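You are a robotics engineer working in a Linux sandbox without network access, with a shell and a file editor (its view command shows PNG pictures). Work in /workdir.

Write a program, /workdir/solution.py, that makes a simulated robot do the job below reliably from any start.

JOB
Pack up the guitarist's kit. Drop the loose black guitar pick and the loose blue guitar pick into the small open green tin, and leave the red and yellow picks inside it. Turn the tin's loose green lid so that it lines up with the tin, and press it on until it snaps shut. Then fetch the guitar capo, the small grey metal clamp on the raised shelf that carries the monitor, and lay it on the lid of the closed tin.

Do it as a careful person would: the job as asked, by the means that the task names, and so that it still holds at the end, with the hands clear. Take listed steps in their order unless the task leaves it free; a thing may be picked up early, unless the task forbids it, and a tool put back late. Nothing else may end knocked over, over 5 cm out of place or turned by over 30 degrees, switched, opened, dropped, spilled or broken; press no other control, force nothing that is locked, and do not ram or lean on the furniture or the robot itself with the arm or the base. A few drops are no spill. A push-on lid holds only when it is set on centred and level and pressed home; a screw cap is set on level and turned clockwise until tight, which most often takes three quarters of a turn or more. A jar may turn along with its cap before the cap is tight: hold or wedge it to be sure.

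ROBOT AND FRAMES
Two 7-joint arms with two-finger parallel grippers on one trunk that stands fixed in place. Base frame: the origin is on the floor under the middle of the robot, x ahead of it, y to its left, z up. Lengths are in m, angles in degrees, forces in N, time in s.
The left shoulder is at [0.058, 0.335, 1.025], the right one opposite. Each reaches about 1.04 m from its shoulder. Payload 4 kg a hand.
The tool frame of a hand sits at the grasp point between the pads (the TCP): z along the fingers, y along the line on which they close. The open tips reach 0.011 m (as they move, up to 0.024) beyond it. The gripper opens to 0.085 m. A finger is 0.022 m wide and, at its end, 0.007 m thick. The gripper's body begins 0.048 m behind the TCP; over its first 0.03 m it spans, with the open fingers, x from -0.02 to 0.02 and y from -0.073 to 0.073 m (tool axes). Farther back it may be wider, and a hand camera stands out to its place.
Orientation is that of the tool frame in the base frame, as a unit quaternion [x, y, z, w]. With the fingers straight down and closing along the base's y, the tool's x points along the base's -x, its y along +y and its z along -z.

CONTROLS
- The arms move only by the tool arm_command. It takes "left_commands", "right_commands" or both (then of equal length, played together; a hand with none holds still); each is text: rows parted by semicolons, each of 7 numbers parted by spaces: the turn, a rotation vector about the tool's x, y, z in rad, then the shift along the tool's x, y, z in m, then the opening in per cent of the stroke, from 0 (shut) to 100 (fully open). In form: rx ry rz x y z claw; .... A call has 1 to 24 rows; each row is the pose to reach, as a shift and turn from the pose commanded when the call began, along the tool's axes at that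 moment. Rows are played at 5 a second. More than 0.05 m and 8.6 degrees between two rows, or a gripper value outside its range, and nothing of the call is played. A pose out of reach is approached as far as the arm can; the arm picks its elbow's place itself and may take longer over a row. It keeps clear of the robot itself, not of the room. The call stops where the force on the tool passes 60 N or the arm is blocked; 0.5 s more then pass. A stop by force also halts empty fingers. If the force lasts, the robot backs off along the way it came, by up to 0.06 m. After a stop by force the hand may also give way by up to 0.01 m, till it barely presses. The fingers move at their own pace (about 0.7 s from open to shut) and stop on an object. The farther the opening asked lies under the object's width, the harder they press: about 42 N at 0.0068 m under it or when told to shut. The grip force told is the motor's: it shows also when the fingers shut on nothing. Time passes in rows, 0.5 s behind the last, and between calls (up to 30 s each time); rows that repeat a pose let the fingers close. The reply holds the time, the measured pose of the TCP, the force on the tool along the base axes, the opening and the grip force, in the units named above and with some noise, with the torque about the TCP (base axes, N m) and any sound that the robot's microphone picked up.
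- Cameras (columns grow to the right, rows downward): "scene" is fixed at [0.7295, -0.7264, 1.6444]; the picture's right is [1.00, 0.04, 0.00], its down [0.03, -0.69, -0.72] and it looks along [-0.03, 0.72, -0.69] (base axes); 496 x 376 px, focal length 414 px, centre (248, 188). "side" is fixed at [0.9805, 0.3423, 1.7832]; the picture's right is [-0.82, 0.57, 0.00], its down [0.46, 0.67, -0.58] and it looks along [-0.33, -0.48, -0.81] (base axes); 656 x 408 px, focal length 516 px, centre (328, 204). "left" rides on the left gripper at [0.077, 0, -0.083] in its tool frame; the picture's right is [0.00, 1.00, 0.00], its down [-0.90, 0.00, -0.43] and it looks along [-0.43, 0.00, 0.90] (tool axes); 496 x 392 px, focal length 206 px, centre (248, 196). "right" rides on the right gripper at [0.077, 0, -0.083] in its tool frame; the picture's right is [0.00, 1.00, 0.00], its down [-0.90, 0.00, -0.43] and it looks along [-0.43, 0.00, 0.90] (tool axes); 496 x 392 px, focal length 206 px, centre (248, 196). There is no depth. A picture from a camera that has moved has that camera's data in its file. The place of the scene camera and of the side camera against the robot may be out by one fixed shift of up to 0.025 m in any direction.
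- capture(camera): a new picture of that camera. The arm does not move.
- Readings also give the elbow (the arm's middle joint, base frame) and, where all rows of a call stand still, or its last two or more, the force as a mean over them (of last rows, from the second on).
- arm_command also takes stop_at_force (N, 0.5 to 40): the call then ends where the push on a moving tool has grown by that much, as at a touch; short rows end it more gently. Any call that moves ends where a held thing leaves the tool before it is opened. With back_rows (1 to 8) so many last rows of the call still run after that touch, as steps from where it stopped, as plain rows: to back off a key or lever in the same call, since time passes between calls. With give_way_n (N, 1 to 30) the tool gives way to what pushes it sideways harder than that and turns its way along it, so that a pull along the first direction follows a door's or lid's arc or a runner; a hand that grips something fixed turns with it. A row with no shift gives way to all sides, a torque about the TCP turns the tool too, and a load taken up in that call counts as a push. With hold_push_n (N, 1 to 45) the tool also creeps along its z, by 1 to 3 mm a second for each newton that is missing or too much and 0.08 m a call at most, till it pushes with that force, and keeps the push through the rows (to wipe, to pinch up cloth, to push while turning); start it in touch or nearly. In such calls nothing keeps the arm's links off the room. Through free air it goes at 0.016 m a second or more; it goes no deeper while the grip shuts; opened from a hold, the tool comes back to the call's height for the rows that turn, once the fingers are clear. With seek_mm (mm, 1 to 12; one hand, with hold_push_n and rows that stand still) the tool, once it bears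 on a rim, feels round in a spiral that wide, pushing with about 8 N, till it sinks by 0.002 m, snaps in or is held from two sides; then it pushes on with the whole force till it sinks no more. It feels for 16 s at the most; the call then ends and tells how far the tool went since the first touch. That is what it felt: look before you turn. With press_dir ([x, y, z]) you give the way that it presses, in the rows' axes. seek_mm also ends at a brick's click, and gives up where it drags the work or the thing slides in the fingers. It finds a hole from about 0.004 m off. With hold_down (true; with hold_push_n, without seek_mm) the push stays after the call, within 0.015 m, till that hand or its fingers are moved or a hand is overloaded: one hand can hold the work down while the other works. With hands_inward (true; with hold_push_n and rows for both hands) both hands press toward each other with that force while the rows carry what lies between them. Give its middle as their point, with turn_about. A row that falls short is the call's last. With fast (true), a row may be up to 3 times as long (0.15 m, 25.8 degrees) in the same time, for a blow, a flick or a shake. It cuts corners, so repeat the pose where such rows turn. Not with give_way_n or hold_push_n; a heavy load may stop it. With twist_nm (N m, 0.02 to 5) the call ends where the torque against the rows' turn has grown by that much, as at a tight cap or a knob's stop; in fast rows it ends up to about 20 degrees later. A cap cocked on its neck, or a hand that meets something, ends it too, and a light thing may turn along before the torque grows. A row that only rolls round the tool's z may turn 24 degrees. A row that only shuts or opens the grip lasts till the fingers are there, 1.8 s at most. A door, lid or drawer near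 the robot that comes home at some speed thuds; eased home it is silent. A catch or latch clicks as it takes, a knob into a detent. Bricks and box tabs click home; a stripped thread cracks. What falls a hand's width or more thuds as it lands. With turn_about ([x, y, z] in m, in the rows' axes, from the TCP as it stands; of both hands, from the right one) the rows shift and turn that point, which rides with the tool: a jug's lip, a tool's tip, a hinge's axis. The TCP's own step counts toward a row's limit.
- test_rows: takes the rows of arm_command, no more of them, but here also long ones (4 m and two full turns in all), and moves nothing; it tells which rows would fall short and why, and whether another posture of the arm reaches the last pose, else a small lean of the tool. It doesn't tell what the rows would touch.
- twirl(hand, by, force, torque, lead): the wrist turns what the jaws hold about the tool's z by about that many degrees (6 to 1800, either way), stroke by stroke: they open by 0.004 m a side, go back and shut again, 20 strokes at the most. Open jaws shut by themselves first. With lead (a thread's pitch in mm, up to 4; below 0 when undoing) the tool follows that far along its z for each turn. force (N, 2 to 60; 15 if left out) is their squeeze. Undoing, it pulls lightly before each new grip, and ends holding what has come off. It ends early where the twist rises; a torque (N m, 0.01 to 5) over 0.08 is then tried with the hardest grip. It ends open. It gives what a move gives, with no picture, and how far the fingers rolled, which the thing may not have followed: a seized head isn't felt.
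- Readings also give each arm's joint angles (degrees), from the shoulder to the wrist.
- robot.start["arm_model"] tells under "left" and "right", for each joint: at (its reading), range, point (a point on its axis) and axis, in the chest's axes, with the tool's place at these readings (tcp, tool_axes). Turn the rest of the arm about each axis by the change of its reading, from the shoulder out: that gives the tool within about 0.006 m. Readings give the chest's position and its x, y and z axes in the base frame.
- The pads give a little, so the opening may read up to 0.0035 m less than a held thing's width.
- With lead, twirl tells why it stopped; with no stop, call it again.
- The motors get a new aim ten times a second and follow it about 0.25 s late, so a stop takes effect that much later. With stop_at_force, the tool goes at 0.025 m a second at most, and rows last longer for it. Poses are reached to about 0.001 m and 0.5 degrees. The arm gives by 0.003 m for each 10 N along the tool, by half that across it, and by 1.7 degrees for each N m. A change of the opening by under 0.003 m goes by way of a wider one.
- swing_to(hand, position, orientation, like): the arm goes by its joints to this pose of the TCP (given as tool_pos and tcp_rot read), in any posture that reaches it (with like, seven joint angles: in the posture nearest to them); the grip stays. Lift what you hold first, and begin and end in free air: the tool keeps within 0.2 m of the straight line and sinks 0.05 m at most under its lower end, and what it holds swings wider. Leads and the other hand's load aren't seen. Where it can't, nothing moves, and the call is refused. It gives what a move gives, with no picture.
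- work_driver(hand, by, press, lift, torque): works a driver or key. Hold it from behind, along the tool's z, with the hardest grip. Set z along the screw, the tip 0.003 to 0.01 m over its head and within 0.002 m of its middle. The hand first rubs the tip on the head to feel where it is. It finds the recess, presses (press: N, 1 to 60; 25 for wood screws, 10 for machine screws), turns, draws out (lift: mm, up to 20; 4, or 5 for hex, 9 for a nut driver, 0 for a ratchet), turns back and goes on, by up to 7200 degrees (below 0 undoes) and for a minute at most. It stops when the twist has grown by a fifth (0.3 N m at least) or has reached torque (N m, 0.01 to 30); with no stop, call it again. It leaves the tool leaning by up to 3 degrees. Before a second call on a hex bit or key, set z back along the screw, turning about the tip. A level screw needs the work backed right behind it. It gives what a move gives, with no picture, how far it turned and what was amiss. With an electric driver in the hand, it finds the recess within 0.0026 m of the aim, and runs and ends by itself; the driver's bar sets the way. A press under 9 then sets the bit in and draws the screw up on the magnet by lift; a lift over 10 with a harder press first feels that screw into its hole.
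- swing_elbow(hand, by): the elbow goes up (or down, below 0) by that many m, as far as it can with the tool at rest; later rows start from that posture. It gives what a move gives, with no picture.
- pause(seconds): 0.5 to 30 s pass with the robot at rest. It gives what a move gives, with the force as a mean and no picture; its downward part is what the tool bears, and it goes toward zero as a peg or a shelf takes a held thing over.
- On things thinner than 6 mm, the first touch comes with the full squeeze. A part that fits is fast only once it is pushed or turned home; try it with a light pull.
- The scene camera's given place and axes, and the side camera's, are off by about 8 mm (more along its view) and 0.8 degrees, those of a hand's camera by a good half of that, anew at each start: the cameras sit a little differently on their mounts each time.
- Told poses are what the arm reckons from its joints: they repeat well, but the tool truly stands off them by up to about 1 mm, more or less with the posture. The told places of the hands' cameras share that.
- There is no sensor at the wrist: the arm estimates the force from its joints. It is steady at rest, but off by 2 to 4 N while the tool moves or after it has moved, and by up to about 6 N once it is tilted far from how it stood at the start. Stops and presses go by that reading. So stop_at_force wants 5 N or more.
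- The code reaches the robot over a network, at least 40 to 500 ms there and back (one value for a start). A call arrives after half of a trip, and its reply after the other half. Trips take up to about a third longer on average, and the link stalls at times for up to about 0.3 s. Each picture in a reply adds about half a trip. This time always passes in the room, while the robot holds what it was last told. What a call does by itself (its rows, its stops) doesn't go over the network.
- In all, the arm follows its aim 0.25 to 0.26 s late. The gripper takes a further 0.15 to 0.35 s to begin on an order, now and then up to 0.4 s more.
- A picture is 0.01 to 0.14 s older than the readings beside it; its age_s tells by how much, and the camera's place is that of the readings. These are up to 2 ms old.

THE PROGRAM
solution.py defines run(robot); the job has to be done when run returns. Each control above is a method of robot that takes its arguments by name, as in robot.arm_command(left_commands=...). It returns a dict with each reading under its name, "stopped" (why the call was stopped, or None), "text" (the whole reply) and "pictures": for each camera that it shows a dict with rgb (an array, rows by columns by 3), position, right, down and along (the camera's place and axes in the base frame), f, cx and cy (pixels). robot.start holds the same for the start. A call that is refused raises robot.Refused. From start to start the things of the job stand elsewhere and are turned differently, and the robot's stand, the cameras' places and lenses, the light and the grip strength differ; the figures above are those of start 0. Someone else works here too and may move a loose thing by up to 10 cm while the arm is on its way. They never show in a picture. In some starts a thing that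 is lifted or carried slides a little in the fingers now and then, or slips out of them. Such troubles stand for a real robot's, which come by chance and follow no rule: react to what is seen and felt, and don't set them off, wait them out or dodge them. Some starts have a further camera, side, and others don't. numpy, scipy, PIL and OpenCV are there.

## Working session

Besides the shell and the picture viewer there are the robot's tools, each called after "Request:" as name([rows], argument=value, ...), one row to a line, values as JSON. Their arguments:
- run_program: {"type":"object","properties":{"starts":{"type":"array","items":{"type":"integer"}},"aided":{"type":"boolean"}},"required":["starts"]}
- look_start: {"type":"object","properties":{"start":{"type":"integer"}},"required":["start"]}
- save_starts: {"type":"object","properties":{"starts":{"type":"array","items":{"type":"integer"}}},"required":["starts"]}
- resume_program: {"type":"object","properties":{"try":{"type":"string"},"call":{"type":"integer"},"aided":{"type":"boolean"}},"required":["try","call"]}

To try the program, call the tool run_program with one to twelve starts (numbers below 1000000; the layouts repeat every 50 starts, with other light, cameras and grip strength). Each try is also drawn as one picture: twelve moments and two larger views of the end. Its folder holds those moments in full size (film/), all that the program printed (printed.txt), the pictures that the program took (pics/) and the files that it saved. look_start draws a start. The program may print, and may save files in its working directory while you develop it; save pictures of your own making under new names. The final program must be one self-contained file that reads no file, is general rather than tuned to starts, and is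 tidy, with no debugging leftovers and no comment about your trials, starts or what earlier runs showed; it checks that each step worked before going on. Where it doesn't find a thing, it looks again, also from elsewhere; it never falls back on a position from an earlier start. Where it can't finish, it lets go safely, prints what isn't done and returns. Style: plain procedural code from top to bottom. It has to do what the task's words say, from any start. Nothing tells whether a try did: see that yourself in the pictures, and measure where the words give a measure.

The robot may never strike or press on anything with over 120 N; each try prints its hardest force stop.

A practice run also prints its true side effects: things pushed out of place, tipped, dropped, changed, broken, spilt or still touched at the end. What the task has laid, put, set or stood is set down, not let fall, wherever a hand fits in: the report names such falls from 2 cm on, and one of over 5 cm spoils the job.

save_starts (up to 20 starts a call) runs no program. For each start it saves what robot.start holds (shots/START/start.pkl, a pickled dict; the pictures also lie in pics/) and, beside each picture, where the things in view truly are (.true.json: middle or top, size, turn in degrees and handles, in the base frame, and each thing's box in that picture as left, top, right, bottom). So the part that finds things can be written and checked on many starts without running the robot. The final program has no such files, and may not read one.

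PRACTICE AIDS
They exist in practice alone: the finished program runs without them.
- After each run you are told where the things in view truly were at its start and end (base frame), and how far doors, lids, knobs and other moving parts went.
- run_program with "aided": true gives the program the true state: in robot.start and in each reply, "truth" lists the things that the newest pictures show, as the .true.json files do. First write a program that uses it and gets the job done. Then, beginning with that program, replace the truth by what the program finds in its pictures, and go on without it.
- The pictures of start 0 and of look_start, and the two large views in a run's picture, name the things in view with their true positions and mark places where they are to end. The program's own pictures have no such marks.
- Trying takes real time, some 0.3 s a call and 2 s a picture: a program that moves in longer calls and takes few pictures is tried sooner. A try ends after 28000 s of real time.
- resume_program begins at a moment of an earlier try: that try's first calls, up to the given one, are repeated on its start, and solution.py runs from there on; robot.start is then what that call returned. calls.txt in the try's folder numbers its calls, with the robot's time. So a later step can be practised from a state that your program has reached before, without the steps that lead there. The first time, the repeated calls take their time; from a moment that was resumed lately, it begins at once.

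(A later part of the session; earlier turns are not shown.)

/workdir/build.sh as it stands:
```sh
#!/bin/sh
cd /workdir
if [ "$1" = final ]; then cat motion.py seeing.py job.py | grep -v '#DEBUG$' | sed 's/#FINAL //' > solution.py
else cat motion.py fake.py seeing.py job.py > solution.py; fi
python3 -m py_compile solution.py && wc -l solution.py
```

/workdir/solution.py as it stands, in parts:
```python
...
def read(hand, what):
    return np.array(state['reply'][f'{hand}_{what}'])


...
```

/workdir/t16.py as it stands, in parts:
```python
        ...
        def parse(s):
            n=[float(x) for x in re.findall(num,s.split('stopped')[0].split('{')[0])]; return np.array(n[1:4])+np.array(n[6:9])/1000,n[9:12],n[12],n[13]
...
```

```bash
cd /workdir && sed -n 1,380p job.py
```

```text
# ---------------------------------------------------------------- looking

def snapshot(hand):
    reply = state['robot'].capture(camera=hand)
    state['truth'] = reply.get('truth')#DEBUG
    log_view(hand, reply['pictures'][hand], reply)#DEBUG
    return make_view(reply['pictures'][hand], tool_pose(hand), float(read(hand, 'finger_gap')))


def look(hand):
    return corrected(snapshot(hand), state[hand]['mount'], state[hand]['cast'])


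def note(views):
    """Records where these views show the boxes and the loose picks; returns the names seen."""
    found = []
    for view in views:
        sightings = find_boxes(view)
        if state['loose']:
            sightings += find_picks(view, DESK + PICK_HEIGHT, WORK_AREA, 0.7)
        found += [(min(quality, 1.5) - apart(place, view['tool'][0]), name, place) for quality, name, place in sightings]
    seen = {name: best(found, name) for name in ('tin', state['cover']) if best(found, name) is not None}
    state['places'].update(seen)
    taken = state['keyboard'] + [(place, TIN) for name, place in state['places'].items() if name == 'tin']
    on_desk = [sighting for sighting in found if all(outside(sighting[2], *box) > 0 for box in taken)]
    seen.update({name: best(on_desk, name) for name in state['loose'] if best(on_desk, name) is not None})
    state['places'].update(seen)
    report(seen)#DEBUG
    return list(seen)


def survey():
    """Looks over the desk with both hands, which also shows how each camera sits on its hand and how it tints."""
    views = []
    for hand in SHOULDER:
        own = []
        for x, y, az, lean in LOOKOUTS[:6]:
            if hand_for(y) == hand:
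                travel(hand, np.array([x, y, LOOKOUT_HEIGHT]), az, lean, FULL_GAP)
                own.append(snapshot(hand))
        mount = fit_mount(own)
        cast = fit_cast([corrected(view, mount, 0) for view in own])
        state[hand].update(mount=mount, cast=cast)
        say('MOUNT', hand, mount, cast)#DEBUG
        views += [corrected(view, mount, cast) for view in own]
    state['keyboard'] = find_keyboard(views)
    note(views)
    say('KEYBOARD', state['keyboard'])#DEBUG


def hand_for(y):
    return 'left' if y > 0.1 else 'right'


def lookouts(near):
    """Views of the desk from one lookout after another, the nearest first."""
    for x, y, az, lean in sorted(LOOKOUTS, key=lambda spot: apart((spot[0] + 0.1, spot[1]), near)):
        travel(hand_for(y), np.array([x, y, LOOKOUT_HEIGHT]), az, lean, FULL_GAP)
        yield look(hand_for(y))


def search(name):
    """Looks for a thing that isn't where it was thought to be; tells whether it was found."""
    say('SEARCH', name)#DEBUG
    near = state['places'].pop(name, (0.7, 0.1))
    return any(name in note([view]) for view in lookouts(near))


def known(name):
    return name in state['places'] or search(name)


def moved(place, before, period):
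    return apart(place, before) > 0.008 or abs(place[2] - before[2]) > 0.01 or abs(wrap(place[3] - before[3], period)) > 10


def refit(view, name):
    """Measures a thing anew at its known place, even if dim or half hidden; tells whether it is there."""
    known_place = state['places'][name]
    if name in state['loose']:
        found = find_picks(view, known_place[2], around(known_place, 0.03), 0.3)
        found = [pick for pick in found if pick[1] == name and not moved(pick[2], known_place, 360)]
    else:
        found = fit_box(view, name, known_place, (0.01, 0.01, 0, 6), (0.002, 0.002, 1, 2), 0.35)
    state['places'].update({name: place for _, _, place in found})
    report({name: place for _, _, place in found})#DEBUG
    return bool(found)


# ---------------------------------------------------------------- picks

def pinch_pose(pick, way, flip, lean):
    """TCP and heading that put the fingertips' low corners on the desk at both ends of a pinch."""
    turn, width, forward, left = PINCHES[way]
    az = pick[3] + turn + flip
    middle = pick[:3] + forward * unit(pick[3]) + left * unit(pick[3] + 90) - PICK_HEIGHT * UP
    return middle - PICK_HEIGHT / np.tan(np.radians(2 * lean)) * unit(az) - toe(az, lean, width + 0.007), az


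def plan_pinch(name, misses):
    """The hand, way, side and lean that reach the pick with most room; ways that missed cost more."""
    pick = state['places'][name]
    options = []
    for hand in SHOULDER:
        for way in range(len(PINCHES)):
            for flip in (-90, 90):
                for lean in (17, 23, 29, 35, 42, 49):
                    pos, az = pinch_pose(pick, way, flip, lean)
                    if reachable(hand, pos + 0.03 * UP, az, lean):
                        cost = (crowding(pos, az, lean, PINCHES[way][1] + 0.007, name) + 1.4 * (way > 0) + lean / 60
                                + abs(wrap(az - bearing(hand, pos))) / 120 + 0.2 * state[hand]['parked']
                                + 0.25 * misses.count((hand, way, flip)))
                        options.append((cost, hand, way, flip, lean))
    return min(options)[1:] if options else None


def holds_pick(hand):
    return read(hand, 'finger_force') > 0.45


def topple(hand, pos):
    """Lays a pick flat that may have landed on its edge, where it hardly shows from above."""
    move(hand, pos + 0.012 * UP, gap=0.036, stop_at_force=8)
    for gap in (0.012, 0.036):
        move(hand, gap=gap, hold=2)


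def pinch(name, plan, misses):
    """One try at lifting a pick by its rim; tells whether the hand holds it."""
    hand, way, flip, lean = plan
    expected, width = state['places'][name], PINCHES[way][1]
    pos, az = pinch_pose(expected, way, flip, lean)
    travel(hand, pos + 0.03 * UP, az, lean, 0.05)
    view = look(hand)
    if name not in note([view]) and not refit(view, name):
        if misses:
            topple(hand, pos)
        misses.append((hand, way, flip))
        search(name)
        return False
    if moved(state['places'][name], expected, 360):
        return False
    pos, az = pinch_pose(state['places'][name], way, flip, lean)
    # After misses the aim varies, in case the camera is off.
    pos = aim(hand, pos) + (0, 0, -0.001, 0.001, -0.002)[len(misses) % 5] * unit(az)
    move(hand, pos + 0.015 * UP, az, gap=width + 0.007, stop_at_force=8)
    if feel_down(hand, pos - 0.009 * UP) < 0.012:
        # A light squeeze holds the thin rim; a hard one rides over it.
        rise(hand, -0.0015, gap=width - (0.0015, 0.0019, 0.0012)[len(misses) % 3], hold=2)
        rise(hand, 0.01, step=0.004)
        say('PINCH', name, plan, holds_pick(hand))#DEBUG
        if holds_pick(hand):
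            return True
    misses.append((hand, way, flip))
    move(hand, gap=width + 0.007, hold=1)
    return False


def over_tin(hand, z):
    """A pose with the fingertips over the middle of the tin, as near to the present lean as reach allows."""
    tin = state['places']['tin']
    az = bearing(hand, tin)
    for lean in np.arange(state[hand]['lean'], 62, 3):
        pos = at_height(tin, z) - toe(az, lean, 0.024)
        if reachable(hand, pos + 0.02 * UP, az, lean):
            break
    return pos, az, lean


def bring_to_tin(hand):
    """Carries the held pick low to the tin and down into it; tells whether it got there."""
    rise(hand, 0.022, step=0.01)
    for _ in range(4):
        expected = state['places']['tin']
        avoid = state['keyboard'] + [(place, LID) for name, place in state['places'].items() if name == 'lid']
        if not carry_over_desk(hand, *over_tin(hand, DESK + 0.032), holds_pick, avoid):
            break
        view = look(hand)
        if 'tin' not in note([view]) and not refit(view, 'tin'):
            arm = state[hand]
            carry(hand, *stand_off(hand, arm['pos'], arm['az'], arm['lean'], 0.07), None, holds_pick)
            if 'tin' not in note([look(hand)]):
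                del state['places']['tin']
                break
        elif apart(state['places']['tin'], expected) < 0.012:
            pos, az, lean = over_tin(hand, TIN_FLOOR + 0.007)
            return carry(hand, at_height(pos, state[hand]['pos'][2]), az, lean, holds_pick) and feel_down(hand, pos) < 0.008
    set_aside(hand, holds_pick)
    return False


def seen_in_tin(view, name):
    found = find_picks(view, TIN_FLOOR + 0.003, around(state['places']['tin'], 0.045), 0.38)
    say('INTIN', [(round(float(q), 2), n) for q, n, _ in found])#DEBUG
    return any(colour == name and outside(place, state['places']['tin'], TIN) < -0.01 for _, colour, place in found)


def stow_pick(name):
    """Puts one loose pick into the tin; tells whether it is in there."""
    misses, let_go_inside = [], False
    for _ in range(30):
        if not (known('tin') and known(name)):
            return let_go_inside
        plan = plan_pinch(name, misses)
        if plan is None:
            return False
        hand = plan[0]
        if not pinch(name, plan, misses):
            continue
        let_go_inside = bring_to_tin(hand)
        say('CARRIED', name, let_go_inside)#DEBUG
        move(hand, gap=state[hand]['gap'] + 0.008, hold=2)
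        lift_clear(hand, DESK + 0.075)
        move(hand, gap=0.07, hold=1)
        for view in itertools.chain([look(hand)], lookouts(read(hand, 'tool_pos'))):
            on_desk = name in note([view])
            if (let_go_inside or not on_desk) and 'tin' in state['places'] and seen_in_tin(view, name):
                return True
            if on_desk:
                break
        else:
            return let_go_inside
    return False


# ---------------------------------------------------------------- lid

def lid_pose(place, toward, lean):
    """TCP and heading for jaws that span the width of a lid lying at this place."""
    az = facing(place, toward)
    back = min(0.008, 0.003 / np.tan(np.radians(lean)) - 0.003 * np.tan(np.radians(lean)))
    return place[:3] - (LID[2] - 0.001) * UP - back * unit(az) - toe(az, lean, LID[1]), az


def seat(tin):
    """The lid's place on a closed tin."""
    return np.array([tin[0], tin[1], CLOSED_TOP, tin[3]])


def plan_lid(tin):
    """The hand, the headings at the lid and at a tin standing here, and the lean with which both are reached."""
    lid, options = state['places']['lid'], []
    for hand, lean, flip, tin_flip in itertools.product(SHOULDER, range(12, 53, 5), (0, 180), (0, 180)):
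        pos, az = lid_pose(lid, lid[3] + flip, lean)
        end, end_az = lid_pose(seat(tin), tin[3] + tin_flip, lean)
        if reachable(hand, pos + 0.035 * UP, az, lean) and reachable(hand, end + [0.007, 0, 0.02], end_az, lean):
            cost = (crowding(pos, az, lean, 0.078, 'lid') + lean / 30
                    + max(0, 0.015 - clearance(end, end_az, lean, 0.078, FURNITURE)) * 200
                    + (abs(wrap(az - bearing(hand, pos))) + abs(wrap(end_az - bearing(hand, end)))) / 200)
            options.append((cost, hand, az, end_az, lean))
    return min(options)[1:] if options else None


def inspect(hand, name, pos, az, lean):
    """Looks at a box from a pose close to it, or else from farther off; tells whether it is where it was thought to be."""
    expected = state['places'][name]
    travel(hand, pos, az, lean, FULL_GAP)
    view = look(hand)
    if name in note([view]) or refit(view, name):
        return not moved(state['places'][name], expected, 180)
    if not search(name) or moved(state['places'][name], expected, 180):
        return False
    travel(hand, pos, az, lean, FULL_GAP)
    return True


def wall_pose(tin, side, flip, lean):
    """TCP and heading for jaws astride the end wall that lies on this side of the tin."""
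    side = facing(tin, side)
    return tin[:3] + (TIN[0] / 2 - 0.001) * unit(side) - 0.009 * UP - toe(side + flip, lean, 0), side + flip


def turned(tin, turn):
    return tin + [-abs(turn) * PULL, 0, 0, turn]


def plan_turning():
    """The least turn that brings the tin's long axis within reach, and the grip on an end wall for it."""
    tin, options = state['places']['tin'], []
    for turn in (sign * size for size in range(7, 23, 3) for sign in (1, -1)):
        if abs(state['turned'] + turn) > 23 or not plan_lid(turned(tin, turn - np.copysign(4, turn))):
            continue
        goal = turned(tin, turn)
        in_the_way = sum(max(0, 0.003 + overlap(goal, TIN, *box)) for box in state['keyboard'] + [(state['places']['lid'], LID)])
        for hand, side, flip, lean in itertools.product(SHOULDER, (tin[3], tin[3] + 180), (90, -90), range(20, 56, 5)):
            pos, az = wall_pose(tin, side, flip, lean)
            if reachable(hand, pos + 0.04 * UP, az, lean) and reachable(hand, *wall_pose(goal, side, flip, lean), lean):
                cost = abs(turn) / 10 + lean / 60 + 100 * in_the_way + crowding(pos, az, lean, 0.02, 'tin')
                options.append((cost, turn, hand, side, flip, lean))
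    return min(options)[1:] if options else None


def turn_tin(turn, hand, side, flip, lean):
    """Slides the tin round on the desk by its wall."""
    pos, az = wall_pose(state['places']['tin'], side, flip, lean)
    if not inspect(hand, 'tin', pos + 0.04 * UP, az, lean):
        return
    tin = state['places']['tin']
    pos, az = wall_pose(tin, side, flip, lean)
    pos = aim(hand, pos)
    move(hand, pos + 0.03 * UP, az, gap=0.02, hold=2)
    if feel_down(hand, pos) < 0.004:
        move(hand, gap=0, hold=2)
        move(hand, *wall_pose(turned(tin, turn), side, flip, lean), step=0.003, stop_at_force=10)
        move(hand, gap=0.016, hold=2)
    rise(hand, 0.04)
    inspect(hand, 'tin', state[hand]['pos'], state[hand]['az'], lean)
    state['turned'] += wrap(state['places'].get('tin', tin)[3] - tin[3], 180)


def holds_lid(hand):
    """Whether the jaws grip the lid; the tin is narrower."""
    return read(hand, 'finger_force') > 3 and read(hand, 'finger_gap') > 0.0635


def lies_flat(lid):
    return lid[2] < DESK + LID[2] + 0.004 and not on_tin(lid)


def lid_grip(lid, tin, az):
    """The place at which to grip a lid, and the roll of the jaws. One that leans on the tin needs them low or aslant."""
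    if lies_flat(lid) or apart(lid, tin) < 0.03:
        return lid, 0
    ahead, left = min((rim(tin, TIN) - lid[:2]) @ level_axes(az).T / LID[:2], key=np.linalg.norm)
    if abs(left) > abs(ahead):
        return np.array([lid[0], lid[1], DESK + 0.021, lid[3]]), np.copysign(18, left)
    lower = min(0.008, lid[2] - DESK - LID[2])
    return lid + [*(0.015 * unit(facing(lid, heading_to(tin, lid))) - lower * UP), 0], 0


def take_lid(hand, az, lean):
    """Grips the lid across its width and lifts it; tells whether the hand holds it."""
    lid, roll = lid_grip(state['places']['lid'], state['places']['tin'], facing(state['places']['lid'], az))
    pos, az = lid_pose(lid, az, lean)
    roll = next((share * roll for share in (1, 0.7, 0.4) if reachable(hand, pos, az, lean, share * roll)), 0)
    level = pos[2] + CLOSED_TOP + 0.02 - lid[2]
    pos = aim(hand, lid[:3] + frame(az, lean, roll) @ frame(az, lean).T @ (pos - lid[:3]))
    move(hand, pos + 0.015 * UP, az, gap=0.078 if lies_flat(lid) else FULL_GAP, roll=roll, stop_at_force=8)
    if feel_down(hand, pos, roll=roll) > 0.005:
        return False
    move(hand, gap=0.055, roll=roll, hold=2)
    return holds_lid(hand) and carry(hand, at_height(state[hand]['pos'], level), az, lean, holds_lid, 0.01)


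def held_lid(hand, view):
    """The place of the lid in the fingers, or None."""
    az, lean = state[hand]['az'], state[hand]['lean']
    guess = [*(read(hand, 'tool_pos') - lid_pose(np.array([0, 0, 0, az]), az, lean)[0]), az]
    lid = best(fit_box(view, 'lid', guess, (0.014, 0.014, 0.008, 4), (0.002, 0.002, 0.002, 2), 0.5), 'lid')
    report({'lid': lid})#DEBUG
    return lid


def bring_lid(hand, tin, az, lean):
    """Brings the held lid to just short of the tin; returns the lid's place if the tin is still there, else None."""
    pos, az = lid_pose(seat(tin), az, lean)
    if not carry_over_desk(hand, *stand_off(hand, pos + 0.02 * UP, az, lean, 0.1), lean, holds_lid, state['keyboard']):
        return None
    view = look(hand)
    lid = held_lid(hand, view)
    if lid is None:
        return None
    hide(view, to_pixels(view, rectangle(LID), lid[None]))
    if fit_box(view, 'tin', tin, (0.003, 0.003, 0, 2), (0.0015, 0.0015, 1, 1), 0.35):
        return lid
    seen = 'tin' in note([view]) or refit(view, 'tin')
    return lid if seen and not moved(state['places']['tin'], tin, 180) else None


def seat_lid(hand, lid, tin):
    """Puts the held lid on: tipped, it hooks a corner over the tin's, draws the tin into line and comes level."""
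    arm = state[hand]
    az = facing(tin, arm['az'])
    lining_up = Rotation.from_rotvec(np.radians(wrap(tin[3] - lid[3], 180)) * UP)
    grip, axes = lining_up.apply(arm['pos'] - lid[:3]), lining_up.as_matrix() @ arm['axes']
    ahead, across = unit(az), unit(az + np.copysign(90, wrap(bearing(hand, tin) - az)))
    corner = -LID[0] / 2 * ahead - LID[1] / 2 * across - LID[2] * UP
    slope = np.cross(ahead / LID[0] + across / LID[1], UP) * 0.008
    poses = []
```

```bash
cd /workdir && sed -n 381,740p job.py; cat fake.py
```

```text
    for shift, up, tipped in HOOKING:
        tip = Rotation.from_rotvec(tipped * slope)
        point = at_height(tin[:3] + corner, tin[2]) + (shift * (ahead + across) + up * UP) / 1000
        poses.append((point + tip.apply(grip - corner), tip.as_matrix() @ axes))
    if not carry(hand, poses[0][0], az, arm['lean'], holds_lid, 0.02):
        return False
    play(hand, poses, stop_at_force=9)
    feel_down(hand, at_height(arm['pos'], CLOSED_TOP - 0.002 + grip[2]))
    state['places']['tin'] = tin + [*(HOOKING[-1][0] - 1) * (ahead + across) / 1000, 0]
    return holds_lid(hand)


def let_go(hand):
    move(hand, gap=min(FULL_GAP, read(hand, 'finger_gap') + 0.016), hold=2)
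    lift_clear(hand, DESK + 0.07)


def free_spot(hand):
    """The nearest point at the hand's height that lies over a free part of the desk."""
    arm = state[hand]
    boxes = [place for name, place in state['places'].items() if name not in state['loose']]
    spots = [spot for spot in desk_grid(arm['pos'][2]) if free_desk(spot) and all(apart(spot, box) > 0.125 for box in boxes)
             and reachable(hand, spot, arm['az'], arm['lean'])]
    return min(spots, key=lambda spot: apart(spot, arm['pos']), default=arm['pos'])


def set_aside(hand, holds):
    """Lays what the hand still holds on the nearest free part of the desk, and lifts the hand away."""
    if holds(hand):
        carry(hand, free_spot(hand), None, None, holds)
    if holds(hand):
        feel_down(hand, at_height(state[hand]['pos'], DESK))
    let_go(hand)


def touch_lid(hand, lid):
    """Sets the shut fingertips on the middle of the lid."""
    az, lean = state[hand]['az'], state[hand]['lean']
    pos = lid[:3] - toe(az, lean, 0)
    move(hand, gap=0, hold=2)
    move(hand, aim(hand, pos) + 0.012 * UP, az, lean, stop_at_force=8)
    feel_down(hand, at_height(state[hand]['pos'], pos[2] - 0.002))


def slide_lid(hand):
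    """Draws a lid that lies too close to the tin to be gripped over to a free spot."""
    say('SLIDE')#DEBUG
    rise(hand, 0.015)
    touch_lid(hand, state['places'].pop('lid'))
    move(hand, free_spot(hand) - 0.0015 * UP, step=0.006)
    rise(hand, 0.05)


def press_lid(hand):
    """Presses the seated lid home."""
    touch_lid(hand, seat(state['places']['tin']))
    for push in (25, 38):
        if not state['snapped']:
            move(hand, hold=7, hold_push_n=push, press_dir=(state[hand]['axes'].T @ -UP).tolist())
    # A push leaves the commanded pose deeper than the measured one, by an amount that only shows in free air.
    rise(hand, 0.05, hold=2)
    adopt(hand, *tool_pose(hand))


def put_lid_on(hand, lid_az, tin_az, lean):
    """One try at closing the tin. A lid that lies on the tin or hard by it is only brought to a free part of the desk."""
    flat = lies_flat(state['places']['lid'])
    pos, az = lid_pose(seat(state['places']['tin']), tin_az, lean)
    # Measured from the pose in which the lid will go on, the camera's errors cancel.
    if flat and not inspect(hand, 'tin', pos + 0.018 * UP, az, lean):
        return
    pos, az = lid_pose(state['places']['lid'], lid_az, lean)
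    if not inspect(hand, 'lid', pos + 0.035 * UP, az, lean):
        return
    lid, tin = state['places']['lid'], state['places']['tin']
    state['lid_handled'] = True
    if lies_flat(lid) and clearance(*lid_pose(lid, lid_az, lean), lean, 0.078, [(tin, TIN)]) < 0.001:
        slide_lid(hand)
    else:
        lid = bring_lid(hand, tin, tin_az, lean) if take_lid(hand, lid_az, lean) and flat else None
        if lid is not None and seat_lid(hand, lid, tin):
            move(hand, gap=0.078, hold=2)
            rise(hand, 0.03)
            if not state['snapped']:
                press_lid(hand)
            say('SNAP', state['snapped'])#DEBUG
        else:
            set_aside(hand, holds_lid)
    if not state['snapped']:
        state['places']['lid'] = state[hand]['pos']
        search('lid')


def close_tin():
    """Puts the lid on the tin and presses it home; tells whether it snapped and is seen shut."""
    state['snapped'] = False
    for _ in range(16):
        if not (known('lid') and known('tin')):
            return False
        plan = plan_lid(state['places']['tin'])
        say('LID', plan)#DEBUG
        if plan is None:
            turning = plan_turning()
            say('NUDGE', turning)#DEBUG
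            if turning is None:
                return False
            turn_tin(*turning)
            continue
        put_lid_on(*plan)
        if state['snapped']:
            hand, _, az, lean = plan
            state.update(cover='closed tin', places={'closed tin': seat(state['places']['tin'])})
            pos, az = lid_pose(state['places']['closed tin'], az, lean)
            inspect(hand, 'closed tin', pos + 0.03 * UP, az, lean)
            return 'closed tin' in state['places']
    return False


# ---------------------------------------------------------------- capo

def capo_pose(capo, flip, lean):
    """TCP and heading for jaws that span the length of the capo's bar or, a quarter turn on, the capo's width."""
    az = capo[3] + flip
    middle, span = (-CAPO_MIDDLE, BAR[0]) if flip % 180 == 0 else (-0.0025, CAPO_WIDTH)
    pos = capo[:3] - (BAR[2] - 0.002) * UP + middle * unit(capo[3]) - toe(az, lean, span)
    while min(clearance(pos, az, lean, gap, state['keyboard']) for gap in (span, FULL_GAP)) < 0.002:
        pos = pos + 0.001 * UP
    return pos, az


def holds_capo(hand):
    return read(hand, 'finger_force') > 3 and read(hand, 'finger_gap') > 0.035


def capo_on(lid, heading):
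    return np.array([lid[0], lid[1], CLOSED_TOP + BAR[2], heading])


def plan_laying(hand, flip, lean):
    """Cost and heading at which this grip lays the capo on the lid, lengthwise if reach allows; or None."""
    lid, options = state['places']['closed tin'], []
    for heading in range(-180, 180, 10):
        pos, az = capo_pose(capo_on(lid, heading), flip, lean)
        if reachable(hand, pos + 0.035 * UP, az, lean):
            cost = abs(wrap(heading + 90 - lid[3], 180)) / 100 + (wrap(az - bearing(hand, pos)) / 50) ** 2
            options.append((cost + max(0, 0.015 - clearance(pos, az, lean, FULL_GAP, FURNITURE)) * 200, heading))
    return min(options) if options else None


def turns_over(flip, lean):
    return flip % 180 == 90 and lean == TURNING_OVER[0]


def plan_capo(capo, misses):
    """The hand, side and lean with which the capo can be both lifted and laid on the lid; grips that missed cost more."""
    options = []
    leans = (55, 62) if capo[2] > SHELF else (20, 30, 40, 50, 58)
    for hand, flip, lean in itertools.product(SHOULDER, (0, 90, 180, 270), leans):
        pos, az = capo_pose(capo, flip, lean)
        laying = reachable(hand, pos + 0.03 * UP, az, lean) and plan_laying(hand, flip, lean)
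        if laying:
            cost = (crowding(pos, az, lean, FULL_GAP, None) + abs(wrap(az - bearing(hand, pos))) / 120 + laying[0] / 3
                    + (lean > 55) + 1.5 * misses.count(flip) + 4 * (not capo[4] and not turns_over(flip, lean)))
            options.append((cost, hand, flip, lean))
    return min(options)[1:] if options else None


def capo_on_shelf(view):
    return best(find_capo(view, SHELF + BAR[2], SHELF_AREA), 'capo')


def capo_below(view, area):
    """The place of a capo that lies on the closed tin or, within an area, on the desk or the keyboard; or None."""
    found = find_capo(view, CLOSED_TOP + BAR[2], around(state['places']['closed tin'], 0.04)) + find_capo(view, DESK + BAR[2], area)
    found += [sighting for sighting in find_capo(view, KEYS + BAR[2], area) if on_keys(sighting[2], 0.01)]
    return best([sighting for sighting in found if sum(apart(sighting[2], place) < 0.015 for place in state['no_capo']) < 2], 'capo')


def capo_near(view, expected):
    """The capo's place in a close view, or None. Just where it is expected a dim sighting will do, unless keys may fake it."""
    capo = capo_on_shelf(view) if expected[2] > SHELF else capo_below(view, around(expected, 0.12))
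    if capo is not None or on_keys(expected, 0.01):
        return capo
    return best([dim for dim in find_capo(view, expected[2], around(expected, 0.07), 1.25) if apart(dim[2], expected) < 0.012], 'capo')


def search_capo(near):
    """Looks for the capo round a point: on the shelf if the point is that high, then on the desk."""
    say('SEARCH capo', near)#DEBUG
    if near[2] > SHELF:
        for x, y in SHELF_LOOKOUTS:
            travel('right', np.array([x, y, SHELF + 0.085]), 0, 55, FULL_GAP)
            capo = capo_on_shelf(look('right'))
            if capo is not None:
                return capo
    for view in lookouts(near):
        capo = capo_below(view, WHOLE_DESK)
        if capo is not None:
            return capo
    return None


def take_capo(capo, plan, misses):
    """Grips the capo and lifts it. Returns the place at which it was last seen, or None, and whether it is held."""
    hand, flip, lean = plan
    pos, az = capo_pose(capo, flip, lean)
    travel(hand, pos + 0.03 * UP - 0.015 * unit(az), az, lean, FULL_GAP)
    seen = capo_near(look(hand), capo)
    report({'capo': seen})#DEBUG
    if seen is None:
        state['no_capo'].append(capo)
    elif moved(seen, capo, 360):
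        return seen, False
    else:
        pos, az = capo_pose(seen, flip, lean)
        pos = aim(hand, pos)
        move(hand, pos + 0.022 * UP, az, stop_at_force=8)
        if feel_down(hand, pos) < 0.006:
            move(hand, gap=0.055 if flip % 180 == 0 else 0.03, hold=2)
            if carry(hand, state[hand]['pos'] + 0.012 * UP, az, lean, holds_capo, 0.005):
                return seen, True
        move(hand, gap=FULL_GAP, hold=2)
        rise(hand, 0.025)
    misses.append(flip)
    return seen, False


def look_past_capo(hand, flip):
    """A view with the held capo left out."""
    view, heading = look(hand), state[hand]['az'] - flip
    held = [*(read(hand, 'tool_pos') - capo_pose(np.array([0, 0, 0, heading]), flip, state[hand]['lean'])[0]), heading]
    hide(view, to_pixels(view, 1.1 * capo_outline(True), [held]))
    return view


def bring_capo(hand, flip, lean):
    """Carries the held capo to the closed tin and lowers it onto the lid; tells whether it rests there."""
    arm = state[hand]
    level = capo_pose(capo_on((0, 0), 0), flip, lean)[0][2] + 0.028
    if arm['pos'][2] > SHELF and not carry(hand, np.array([0.84, *arm['pos'][1:]]), 0, lean, holds_capo):
        return False
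    if not carry(hand, at_height(arm['pos'], level), None, lean, holds_capo):
        return False
    for _ in range(4):
        expected, laying = state['places']['closed tin'], plan_laying(hand, flip, lean)
        if laying is None:
            return False
        pos, az = capo_pose(capo_on(expected, laying[1]), flip, lean)
        for distance in (0.11, 0.17):
            if not carry_over_desk(hand, *stand_off(hand, at_height(pos, level), az, lean, distance), lean, holds_capo, state['keyboard']):
                return False
            view = look_past_capo(hand, flip)
            if 'closed tin' in note([view]) or refit(view, 'closed tin'):
                break
        else:
            return False
        if apart(state['places']['closed tin'], expected) < 0.012:
            pos = pos + at_height(state['places']['closed tin'] - expected, 0)
            if not carry(hand, at_height(pos, level), az, lean, holds_capo):
                return False
            # A drooping capo touches early and is levelled by the next push.
            for _ in range(3):
                if feel_down(hand, pos - 0.006 * UP) < 0.01:
                    break
            return holds_capo(hand)
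    return False


def turn_over(hand, flip, lean):
    """Takes the overturned capo to where there is room; if the grip allows, stands it on end and tips it right side up."""
    arm, options = state[hand], []
    for spot, az in itertools.product(desk_grid(DESK + 0.085), range(-120, 121, 30)):
        room = spot[0] > 0.59 and not on_keys(spot, 0.09) and apart(spot, state['places']['closed tin']) > 0.15
        if room and all(reachable(hand, spot, az, each) for each in (lean, *TURNING_OVER)):
            cost = sum(crowding(spot - 0.04 * UP, az, each, FULL_GAP, None) for each in TURNING_OVER)
            options.append((cost + apart(spot, arm['pos']) + abs(abs(az - bearing(hand, spot)) - 80) / 100, spot, az))
    if options:
        _, spot, az = min(options, key=lambda option: option[0])
        say('TURN OVER', spot, az)#DEBUG
        last_lean = TURNING_OVER[1] if turns_over(flip, lean) else lean
        way = (at_height(arm['pos'], spot[2]), None, lean), (spot, az, lean), (spot, az, last_lean)
        if all(carry(hand, *pose, holds_capo) for pose in way):
            feel_down(hand, at_height(spot, DESK + 0.01))
            move(hand, gap=FULL_GAP, hold=2)


def lay_capo():
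    """Fetches the capo and lays it on the lid; tells whether it is seen lying there."""
    capo, misses = search_capo(np.array([0.9, -0.3, SHELF + BAR[2]])), []
    for _ in range(16):
        plan = None if capo is None else plan_capo(capo, misses)
        say('CAPO', capo, plan)#DEBUG
        if plan is None:
            return False
        hand = plan[0]
        capo, held = take_capo(capo, plan, misses)
        laid = held and capo[4] and bring_capo(*plan)
        if held: say('LAID', laid)#DEBUG
        if laid:
            let_go(hand)
            capo = capo_near(look(hand), capo_on(state['places']['closed tin'], 0))
        elif held:
            if not capo[4]:
                turn_over(*plan)
            tin_missed = capo[4] and holds_capo(hand)
            set_aside(hand, holds_capo)
            capo = search_capo(read(hand, 'tool_pos'))
            if tin_missed and not search('closed tin'):
                return False
        if capo is None:
            capo = search_capo(read(hand, 'tool_pos'))
        report({'capo': capo})#DEBUG
        lid = state['places']['closed tin']
        if laid and capo is not None and capo[4] and capo[2] > CLOSED_TOP and apart(capo, lid) < 0.016:
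            return True
    return False


# ---------------------------------------------------------------- the job

def pack(todo):
    """Takes the steps in their order, and strikes each off the list once it is seen to be done."""
    survey()
    for name in ('black', 'blue'):
        if stow_pick(name):
            state['loose'].remove(name)
            state['places'].pop(name, None)
            todo.remove(f'{name} pick into the tin')
    if not state['loose'] and close_tin():
        todo.remove('lid pressed on')
        if lay_capo():
            todo.remove('capo on the lid')


def run(robot):
    state.update(robot=robot, reply=robot.start, places={}, keyboard=[], loose=['black', 'blue'],
                 cover='lid', lid_handled=False, snapped=False, turned=0, no_capo=[])
    for hand in SHOULDER:
        state[hand] = {'gap': FULL_GAP, 'parked': False}
        adopt(hand, *tool_pose(hand))
    todo = ['black pick into the tin', 'blue pick into the tin', 'lid pressed on', 'capo on the lid']
    try:
        pack(todo)
    except robot.Refused as refusal:
        print('The robot refused a call:', refusal)
        for hand in filter(holds_pick, SHOULDER):
            set_aside(hand, holds_pick)
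    finally: dump()#DEBUG
    for hand in SHOULDER:
        park(hand)
    print('Not done: ' + ', '.join(todo) if todo else 'Done.')
import pickle,sys
np.set_printoptions(precision=4,suppress=True,linewidth=200)
LOG=[]; TXT=open('trace.txt','w')
def say(*a): print(*a,file=TXT,flush=True)
def trace(hand,goal,options):
    r=state['reply']; ax=goal[1]; az=np.degrees(np.arctan2(ax[0,1],-ax[1,1])); goal=np.array([*goal[0],az,np.degrees(np.arctan2(ax[:,2]@unit(az),-ax[2,2]))])
    if r.get('truth'): state['truth']=r['truth']
    extra=[l for l in r['text'].split('\n') if not l.startswith(('left','right','chest','time','stopped'))]
    st=r['stopped'] and ('TOUCH' if 'as much as was asked' in r['stopped'] else r['stopped'][:110])
    say('  %s t=%.0f'%(hand[0],r['time']),goal[:3],'%.0f %.0f'%tuple(goal[3:]),'err',((read(hand,'tool_pos')-goal[:3])*1000).round(1),'F',r[hand+'_force'],'g',r[hand+'_finger_gap'],r[hand+'_finger_force'],st or '',extra or '',{k:v for k,v in options.items() if k!='press_dir'} or '','J',[round(a) for a in r[hand+'_joint angles']])
def log_view(hand,picture,reply):
    if 'heard' in reply.get('text',''): say('CAPTURE HEARD',reply['text'])
    f=sys._getframe(2); tag=f.f_code.co_name
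    if tag=='look': tag=f.f_back.f_code.co_name
    if tag=='look_past_capo': tag='bring_capo'
    LOG.append(dict(pic=picture,hand=hand,tag=tag,gap=float(read(hand,'finger_gap')),force=float(read(hand,'finger_force')),pose=tool_pose(hand),truth=state.get('truth'),mount=state[hand].get('mount'),cast=state[hand].get('cast'),places={k:v.copy() for k,v in state['places'].items()}))
    say('LOOK',len(LOG)-1,hand,tag)
def report(seen):
    for n,p in seen.items():
        msg=''
        ts=[t for t in state.get('truth') or [] if t['name']=={'tin':'pick tin','lid':'tin lid','closed tin':'tin lid','capo':'guitar capo'}.get(n,'guitar pick')]
        if ts and p is not None:
            t=min(ts,key=lambda t:apart(t['centre'],p)); pick=t['name']=='guitar pick'
            msg='off %s z %.1f turn %.1f tilt %s'%(((p[:2]-t['centre'][:2])*1000).round(1),(p[2]-t['foot_top_z'][1])*1000,wrap(p[3]-t['yaw']+(90 if pick else -90),360 if pick or n=='capo' else 180),t['tilt'])
        say('   saw',n,p,msg)
def dump(): pickle.dump(LOG,open('log.pkl','wb'))
```

```bash
cd /workdir && ./build.sh final && python3 - <<'E'
import ast,re,collections
src=open('solution.py').read()
t=ast.parse(src)
names=collections.Counter(n.id for n in ast.walk(t) if isinstance(n,ast.Name) and isinstance(n.ctx,ast.Load))
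for n in t.body:
    if isinstance(n,ast.FunctionDef) and names[n.name]==0: print('unused func',n.name)
    if isinstance(n,ast.Assign):
        for x in ast.walk(n.targets[0]):
            if isinstance(x,ast.Name) and names[x.id]==0: print('unused const',x.id)
# unused params / locals
for n in ast.walk(t):
    if isinstance(n,ast.FunctionDef):
        loads={x.id for x in ast.walk(n) if isinstance(x,ast.Name) and isinstance(x.ctx,ast.Load)}
        stores={x.id for x in ast.walk(n) if isinstance(x,ast.Name) and isinstance(x.ctx,ast.Store)}
        for a in n.args.args:
            if a.arg not in loads: print('unused arg',n.name,a.arg)
        for s in stores-loads-{'_'}: print('unused local',n.name,s)
        g={m.name for m in t.body if isinstance(m,ast.FunctionDef)}
        for s in (stores|{a.arg for a in n.args.args})&g: print('shadow',n.name,s)
import builtins
defined={m.name for m in ast.walk(t) if isinstance(m,ast.FunctionDef)}|{x.id for x in ast.walk(t) if isinstance(x,ast.Name) and isinstance(x.ctx,ast.Store)}|{a.arg for x in ast.walk(t) if isinstance(x,ast.arguments) for a in x.args+([x.kwarg] if x.kwarg else [])}|set(dir(builtins))|{'np','cv2','Rotation','itertools','contextlib','refusal'}
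print('undefined',set(names)-defined)
L=[len(l) for l in src.split('\n')]
print(len(L),[ (k,sum(x>k for x in L)) for k in (100,110,120,130,140,150)])
E
python3 -c "import black" ; python3 -c "import pyflakes"; python3 -c "import yapf"; python3 -c "import autopep8"; grep -n 'DEBUG\|say(\|truth\|open(' solution.py
```

```text
1369 solution.py
unused func run
shadow blurred known
shadow find_picks around
shadow find_picks turned
shadow find_boxes known
unused local outline_guesses total
undefined set()
1370 [(100, 172), (110, 100), (120, 48), (130, 16), (140, 2), (150, 0)]Traceback (most recent call last):
  File "<string>", line 1, in <module>
    import black
ModuleNotFoundError: No module named 'black'
Traceback (most recent call last):
  File "<string>", line 1, in <module>
    import pyflakes
ModuleNotFoundError: No module named 'pyflakes'
Traceback (most recent call last):
  File "<string>", line 1, in <module>
    import yapf
ModuleNotFoundError: No module named 'yapf'
Traceback (most recent call last):
  File "<string>", line 1, in <module>
    import autopep8
ModuleNotFoundError: No module named 'autopep8'
```

```bash
cd /workdir && cp solution.py /tmp/before_tidy.py && awk 'length>120 && !/#DEBUG$/ {print FILENAME":"FNR": "$0}' motion.py seeing.py job.py
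```

```text
motion.py:16: SIZES = {'tin': TIN, 'lid': LID, 'closed tin': np.array([0.086, 0.066, 0.022]), 'black': (0.024, 0.02), 'blue': (0.024, 0.02)}
motion.py:18: WORK_AREA, WHOLE_DESK, SHELF_AREA = ((0.502, 0.92), (-0.35, 0.55)), ((0.502, 0.96), (-0.55, 0.55)), ((0.93, 1.10), (-0.55, 0.05))
motion.py:27: LOOKOUTS = ((0.47, 0.27, 0, 25), (0.58, 0.27, 0, 25), (0.68, 0.25, 0, 30), (0.47, -0.03, 0, 25), (0.58, -0.03, 0, 25), (0.68, -0.03, 0, 30),
motion.py:28:             (0.50, 0.40, -20, 30), (0.52, 0.12, -30, 20), (0.68, 0.12, -15, 35), (0.52, -0.18, 25, 30), (0.70, -0.22, 15, 35),
motion.py:37: LID_RESTS = ((0.008, (0, 0)), (0.027, (0, 0)), (0.028, (0.14, 0)), (0.028, (-0.14, 0)), (0.028, (0, 0.16)), (0.028, (0, -0.16)),
motion.py:40: HOOKING = ((-5, 10, 0), (-5, 7, 0.5), (-5, 4, 1), (-5, 0, 1), (-5, -5, 1), (-5, -5, 1), (-2, -5, 1), (1, -5, 1), (3.5, -5, 1),
motion.py:106:                              (0.028, (0, 0.018), 0.0135), (0.039, (0, 0.014, 0.028), 0.02), (0.052, (0, 0.016, 0.033), 0.02)):
motion.py:107:         points += [(x, side * (gap / 2 + out), tip_length(gap) - back) for x in (-half, 0, half) for out in outs for side in (-1, 1)]
motion.py:121:         out = np.column_stack([abs(rel @ unit(place[3])) - size[0] / 2, abs(rel @ unit(place[3] + 90)) - size[1] / 2, rel[:, 2]])
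motion.py:223:     goal = np.array([*(arm['pos'] if pos is None else pos), arm['az'] if az is None else az, arm['lean'] if lean is None else lean, roll])
motion.py:326:         cost = abs(aside) / 100 + 3 * apart(spot, state[hand]['pos']) + 40 * max(0, 0.55 - spot[0]) + 3 * on_keys(spot, 0.03)
seeing.py:46:     pad = [(x, half + out, tip - back) for x in (-0.011, 0.011) for out, back in ((0, 0), (0.008, 0), (0.015, 0.009), (0, 0.038), (0.02, 0.038))]
seeing.py:47:     links = [(x, y, z) for x in (-0.014, 0.02) for y, z in ((half + 0.002, tip - 0.036), (half + 0.031, tip - 0.038), (0.074, -0.07), (0.005, -0.09))]
seeing.py:140:     arcs = (((0.0096, 0), 0.0031, (-66, 0, 66)), ((-0.0088, 0.0072), 0.0039, (66, 123, 180)), ((-0.0088, -0.0072), 0.0039, (180, 237, 294)))
seeing.py:147:     lines = [([(-7, 33), (-7, -31), (-3, -35.5), (3, -35.5), (7, -31), (7, 33), (5, 35.5), (-5, 35.5), (-7, 33)], 0 if upright else -16)]
seeing.py:150:                   ([(37, 28), (41, 0)], -6), ([(27, 28), (31, 0)], -6), ([(25, 29), (39, 29), (39, 44), (25, 44), (25, 29)], 2),
seeing.py:155:     edges = np.concatenate([pieces(np.array([(*corner, up) for corner in corners]) / 1000, 0.012) for corners, up in lines])
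seeing.py:157:         edges = (edges + [0, 0, BAR[2]]) * [1, -1, -1] @ Rotation.from_euler('y', 21, degrees=True).as_matrix() + 0.003 * UP
seeing.py:210:     for seed in [seed for cue in (-spots[..., 0], spots[..., 1] + spots[..., 2]) for seed in peaks(points, cue, 0.08, 0.009, 40)]:
seeing.py:211:         place, steps = fit_outline(view, outline, 0, any_contrast, [*seed, z, 0], (0.006, 0.006, 0, 60), (0.002, 0.002, 1, 12))
seeing.py:216:         fits = [fit_outline(view, outline, 0, any_contrast, guess, (0.002, 0.002, 0, 8), (0.001, 0.001, 1, 4)) for guess in turned]
seeing.py:218:         inside, around = (colours_at(view, np.multiply.outer(scales, outline), place) for scales in ((0.2, 0.45, 0.7), (1.5, 1.7)))
seeing.py:219:         if np.isnan(steps).mean() > 0.15 or min(len(inside), len(around)) < 10 or not area[0][0] < place[0] < area[0][1]:
seeing.py:234:     place, steps = fit_outline(view, np.dstack([outline, outline @ slope]), SIZES[name][2], box_contrast, guess, spans, steps)
seeing.py:235:     seen, good, green = np.isfinite(steps[:, 1]).mean(), (box_contrast(steps) > 1.3).mean(), (green_contrast(steps) > 1.3).mean()
seeing.py:257:         beside = peaks(points, blurred(green & (outside(points, state['places']['tin'], TIN) > 0.004), 0.018), 0.45, 0.03, 6)
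seeing.py:266:                    for fit in fit_box(view, 'lid', [*seed, DESK + z, 0], (0.032, 0.032, 0, 90), (0.004, 0.004, 1, 6), 0.65, slope)]
seeing.py:297:     edges = [np.log1p(np.minimum(any_contrast(2 * (slope_y * x - slope_x * y)), 3) ** 2) for x, y, _ in map(unit, range(0, 180, 10))]
seeing.py:298:     edges = [np.pad(cv2.GaussianBlur(np.nan_to_num(edge, nan=0.7).astype(np.float32), (0, 0), 0.8), 45) for edge in edges]
seeing.py:312:     """The capo with its bar's top at this height. Its heading is from the bar to the frame; a fifth number is 1 if it is upright."""
seeing.py:313:     bar = np.array([(across - CAPO_MIDDLE, along) for across in (-0.003, 0, 0.003) for along in np.linspace(-0.028, 0.028, 29)])
seeing.py:317:         lever = np.linspace((0.0165, 0, -0.006), (0.0125, 0.028, -0.006), 15) * ([1, 1, 1] if upright else [1, -1, -1.2])
seeing.py:324:             smooth = np.percentile(abs(np.diff(colours[:, 0])), 80) < 0.2 and abs(np.diff(on_lever[:, 0])).mean() < 0.123
job.py:22:         found += [(min(quality, 1.5) - apart(place, view['tool'][0]), name, place) for quality, name, place in sightings]
job.py:75:     return apart(place, before) > 0.008 or abs(place[2] - before[2]) > 0.01 or abs(wrap(place[3] - before[3], period)) > 10
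job.py:188:             return carry(hand, at_height(pos, state[hand]['pos'][2]), az, lean, holds_pick) and feel_down(hand, pos) < 0.008
job.py:256:     """Looks at a box from a pose close to it, or else from farther off; tells whether it is where it was thought to be."""
job.py:285:         in_the_way = sum(max(0, 0.003 + overlap(goal, TIN, *box)) for box in state['keyboard'] + [(state['places']['lid'], LID)])
job.py:322:     """The place at which to grip a lid, and the roll of the jaws. One that leans on the tin needs them low or aslant."""
job.py:402:     spots = [spot for spot in desk_grid(arm['pos'][2]) if free_desk(spot) and all(apart(spot, box) > 0.125 for box in boxes)
job.py:446:     """One try at closing the tin. A lid that lies on the tin or hard by it is only brought to a free part of the desk."""
job.py:535:     """The hand, side and lean with which the capo can be both lifted and laid on the lid; grips that missed cost more."""
job.py:554:     found = find_capo(view, CLOSED_TOP + BAR[2], around(state['places']['closed tin'], 0.04)) + find_capo(view, DESK + BAR[2], area)
job.py:556:     return best([sighting for sighting in found if sum(apart(sighting[2], place) < 0.015 for place in state['no_capo']) < 2], 'capo')
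job.py:560:     """The capo's place in a close view, or None. Just where it is expected a dim sighting will do, unless keys may fake it."""
job.py:564:     return best([dim for dim in find_capo(view, expected[2], around(expected, 0.07), 1.25) if apart(dim[2], expected) < 0.012], 'capo')
job.py:630:             if not carry_over_desk(hand, *stand_off(hand, at_height(pos, level), az, lean, distance), lean, holds_capo, state['keyboard']):
job.py:650:     """Takes the overturned capo to where there is room; if the grip allows, stands it on end and tips it right side up."""
```

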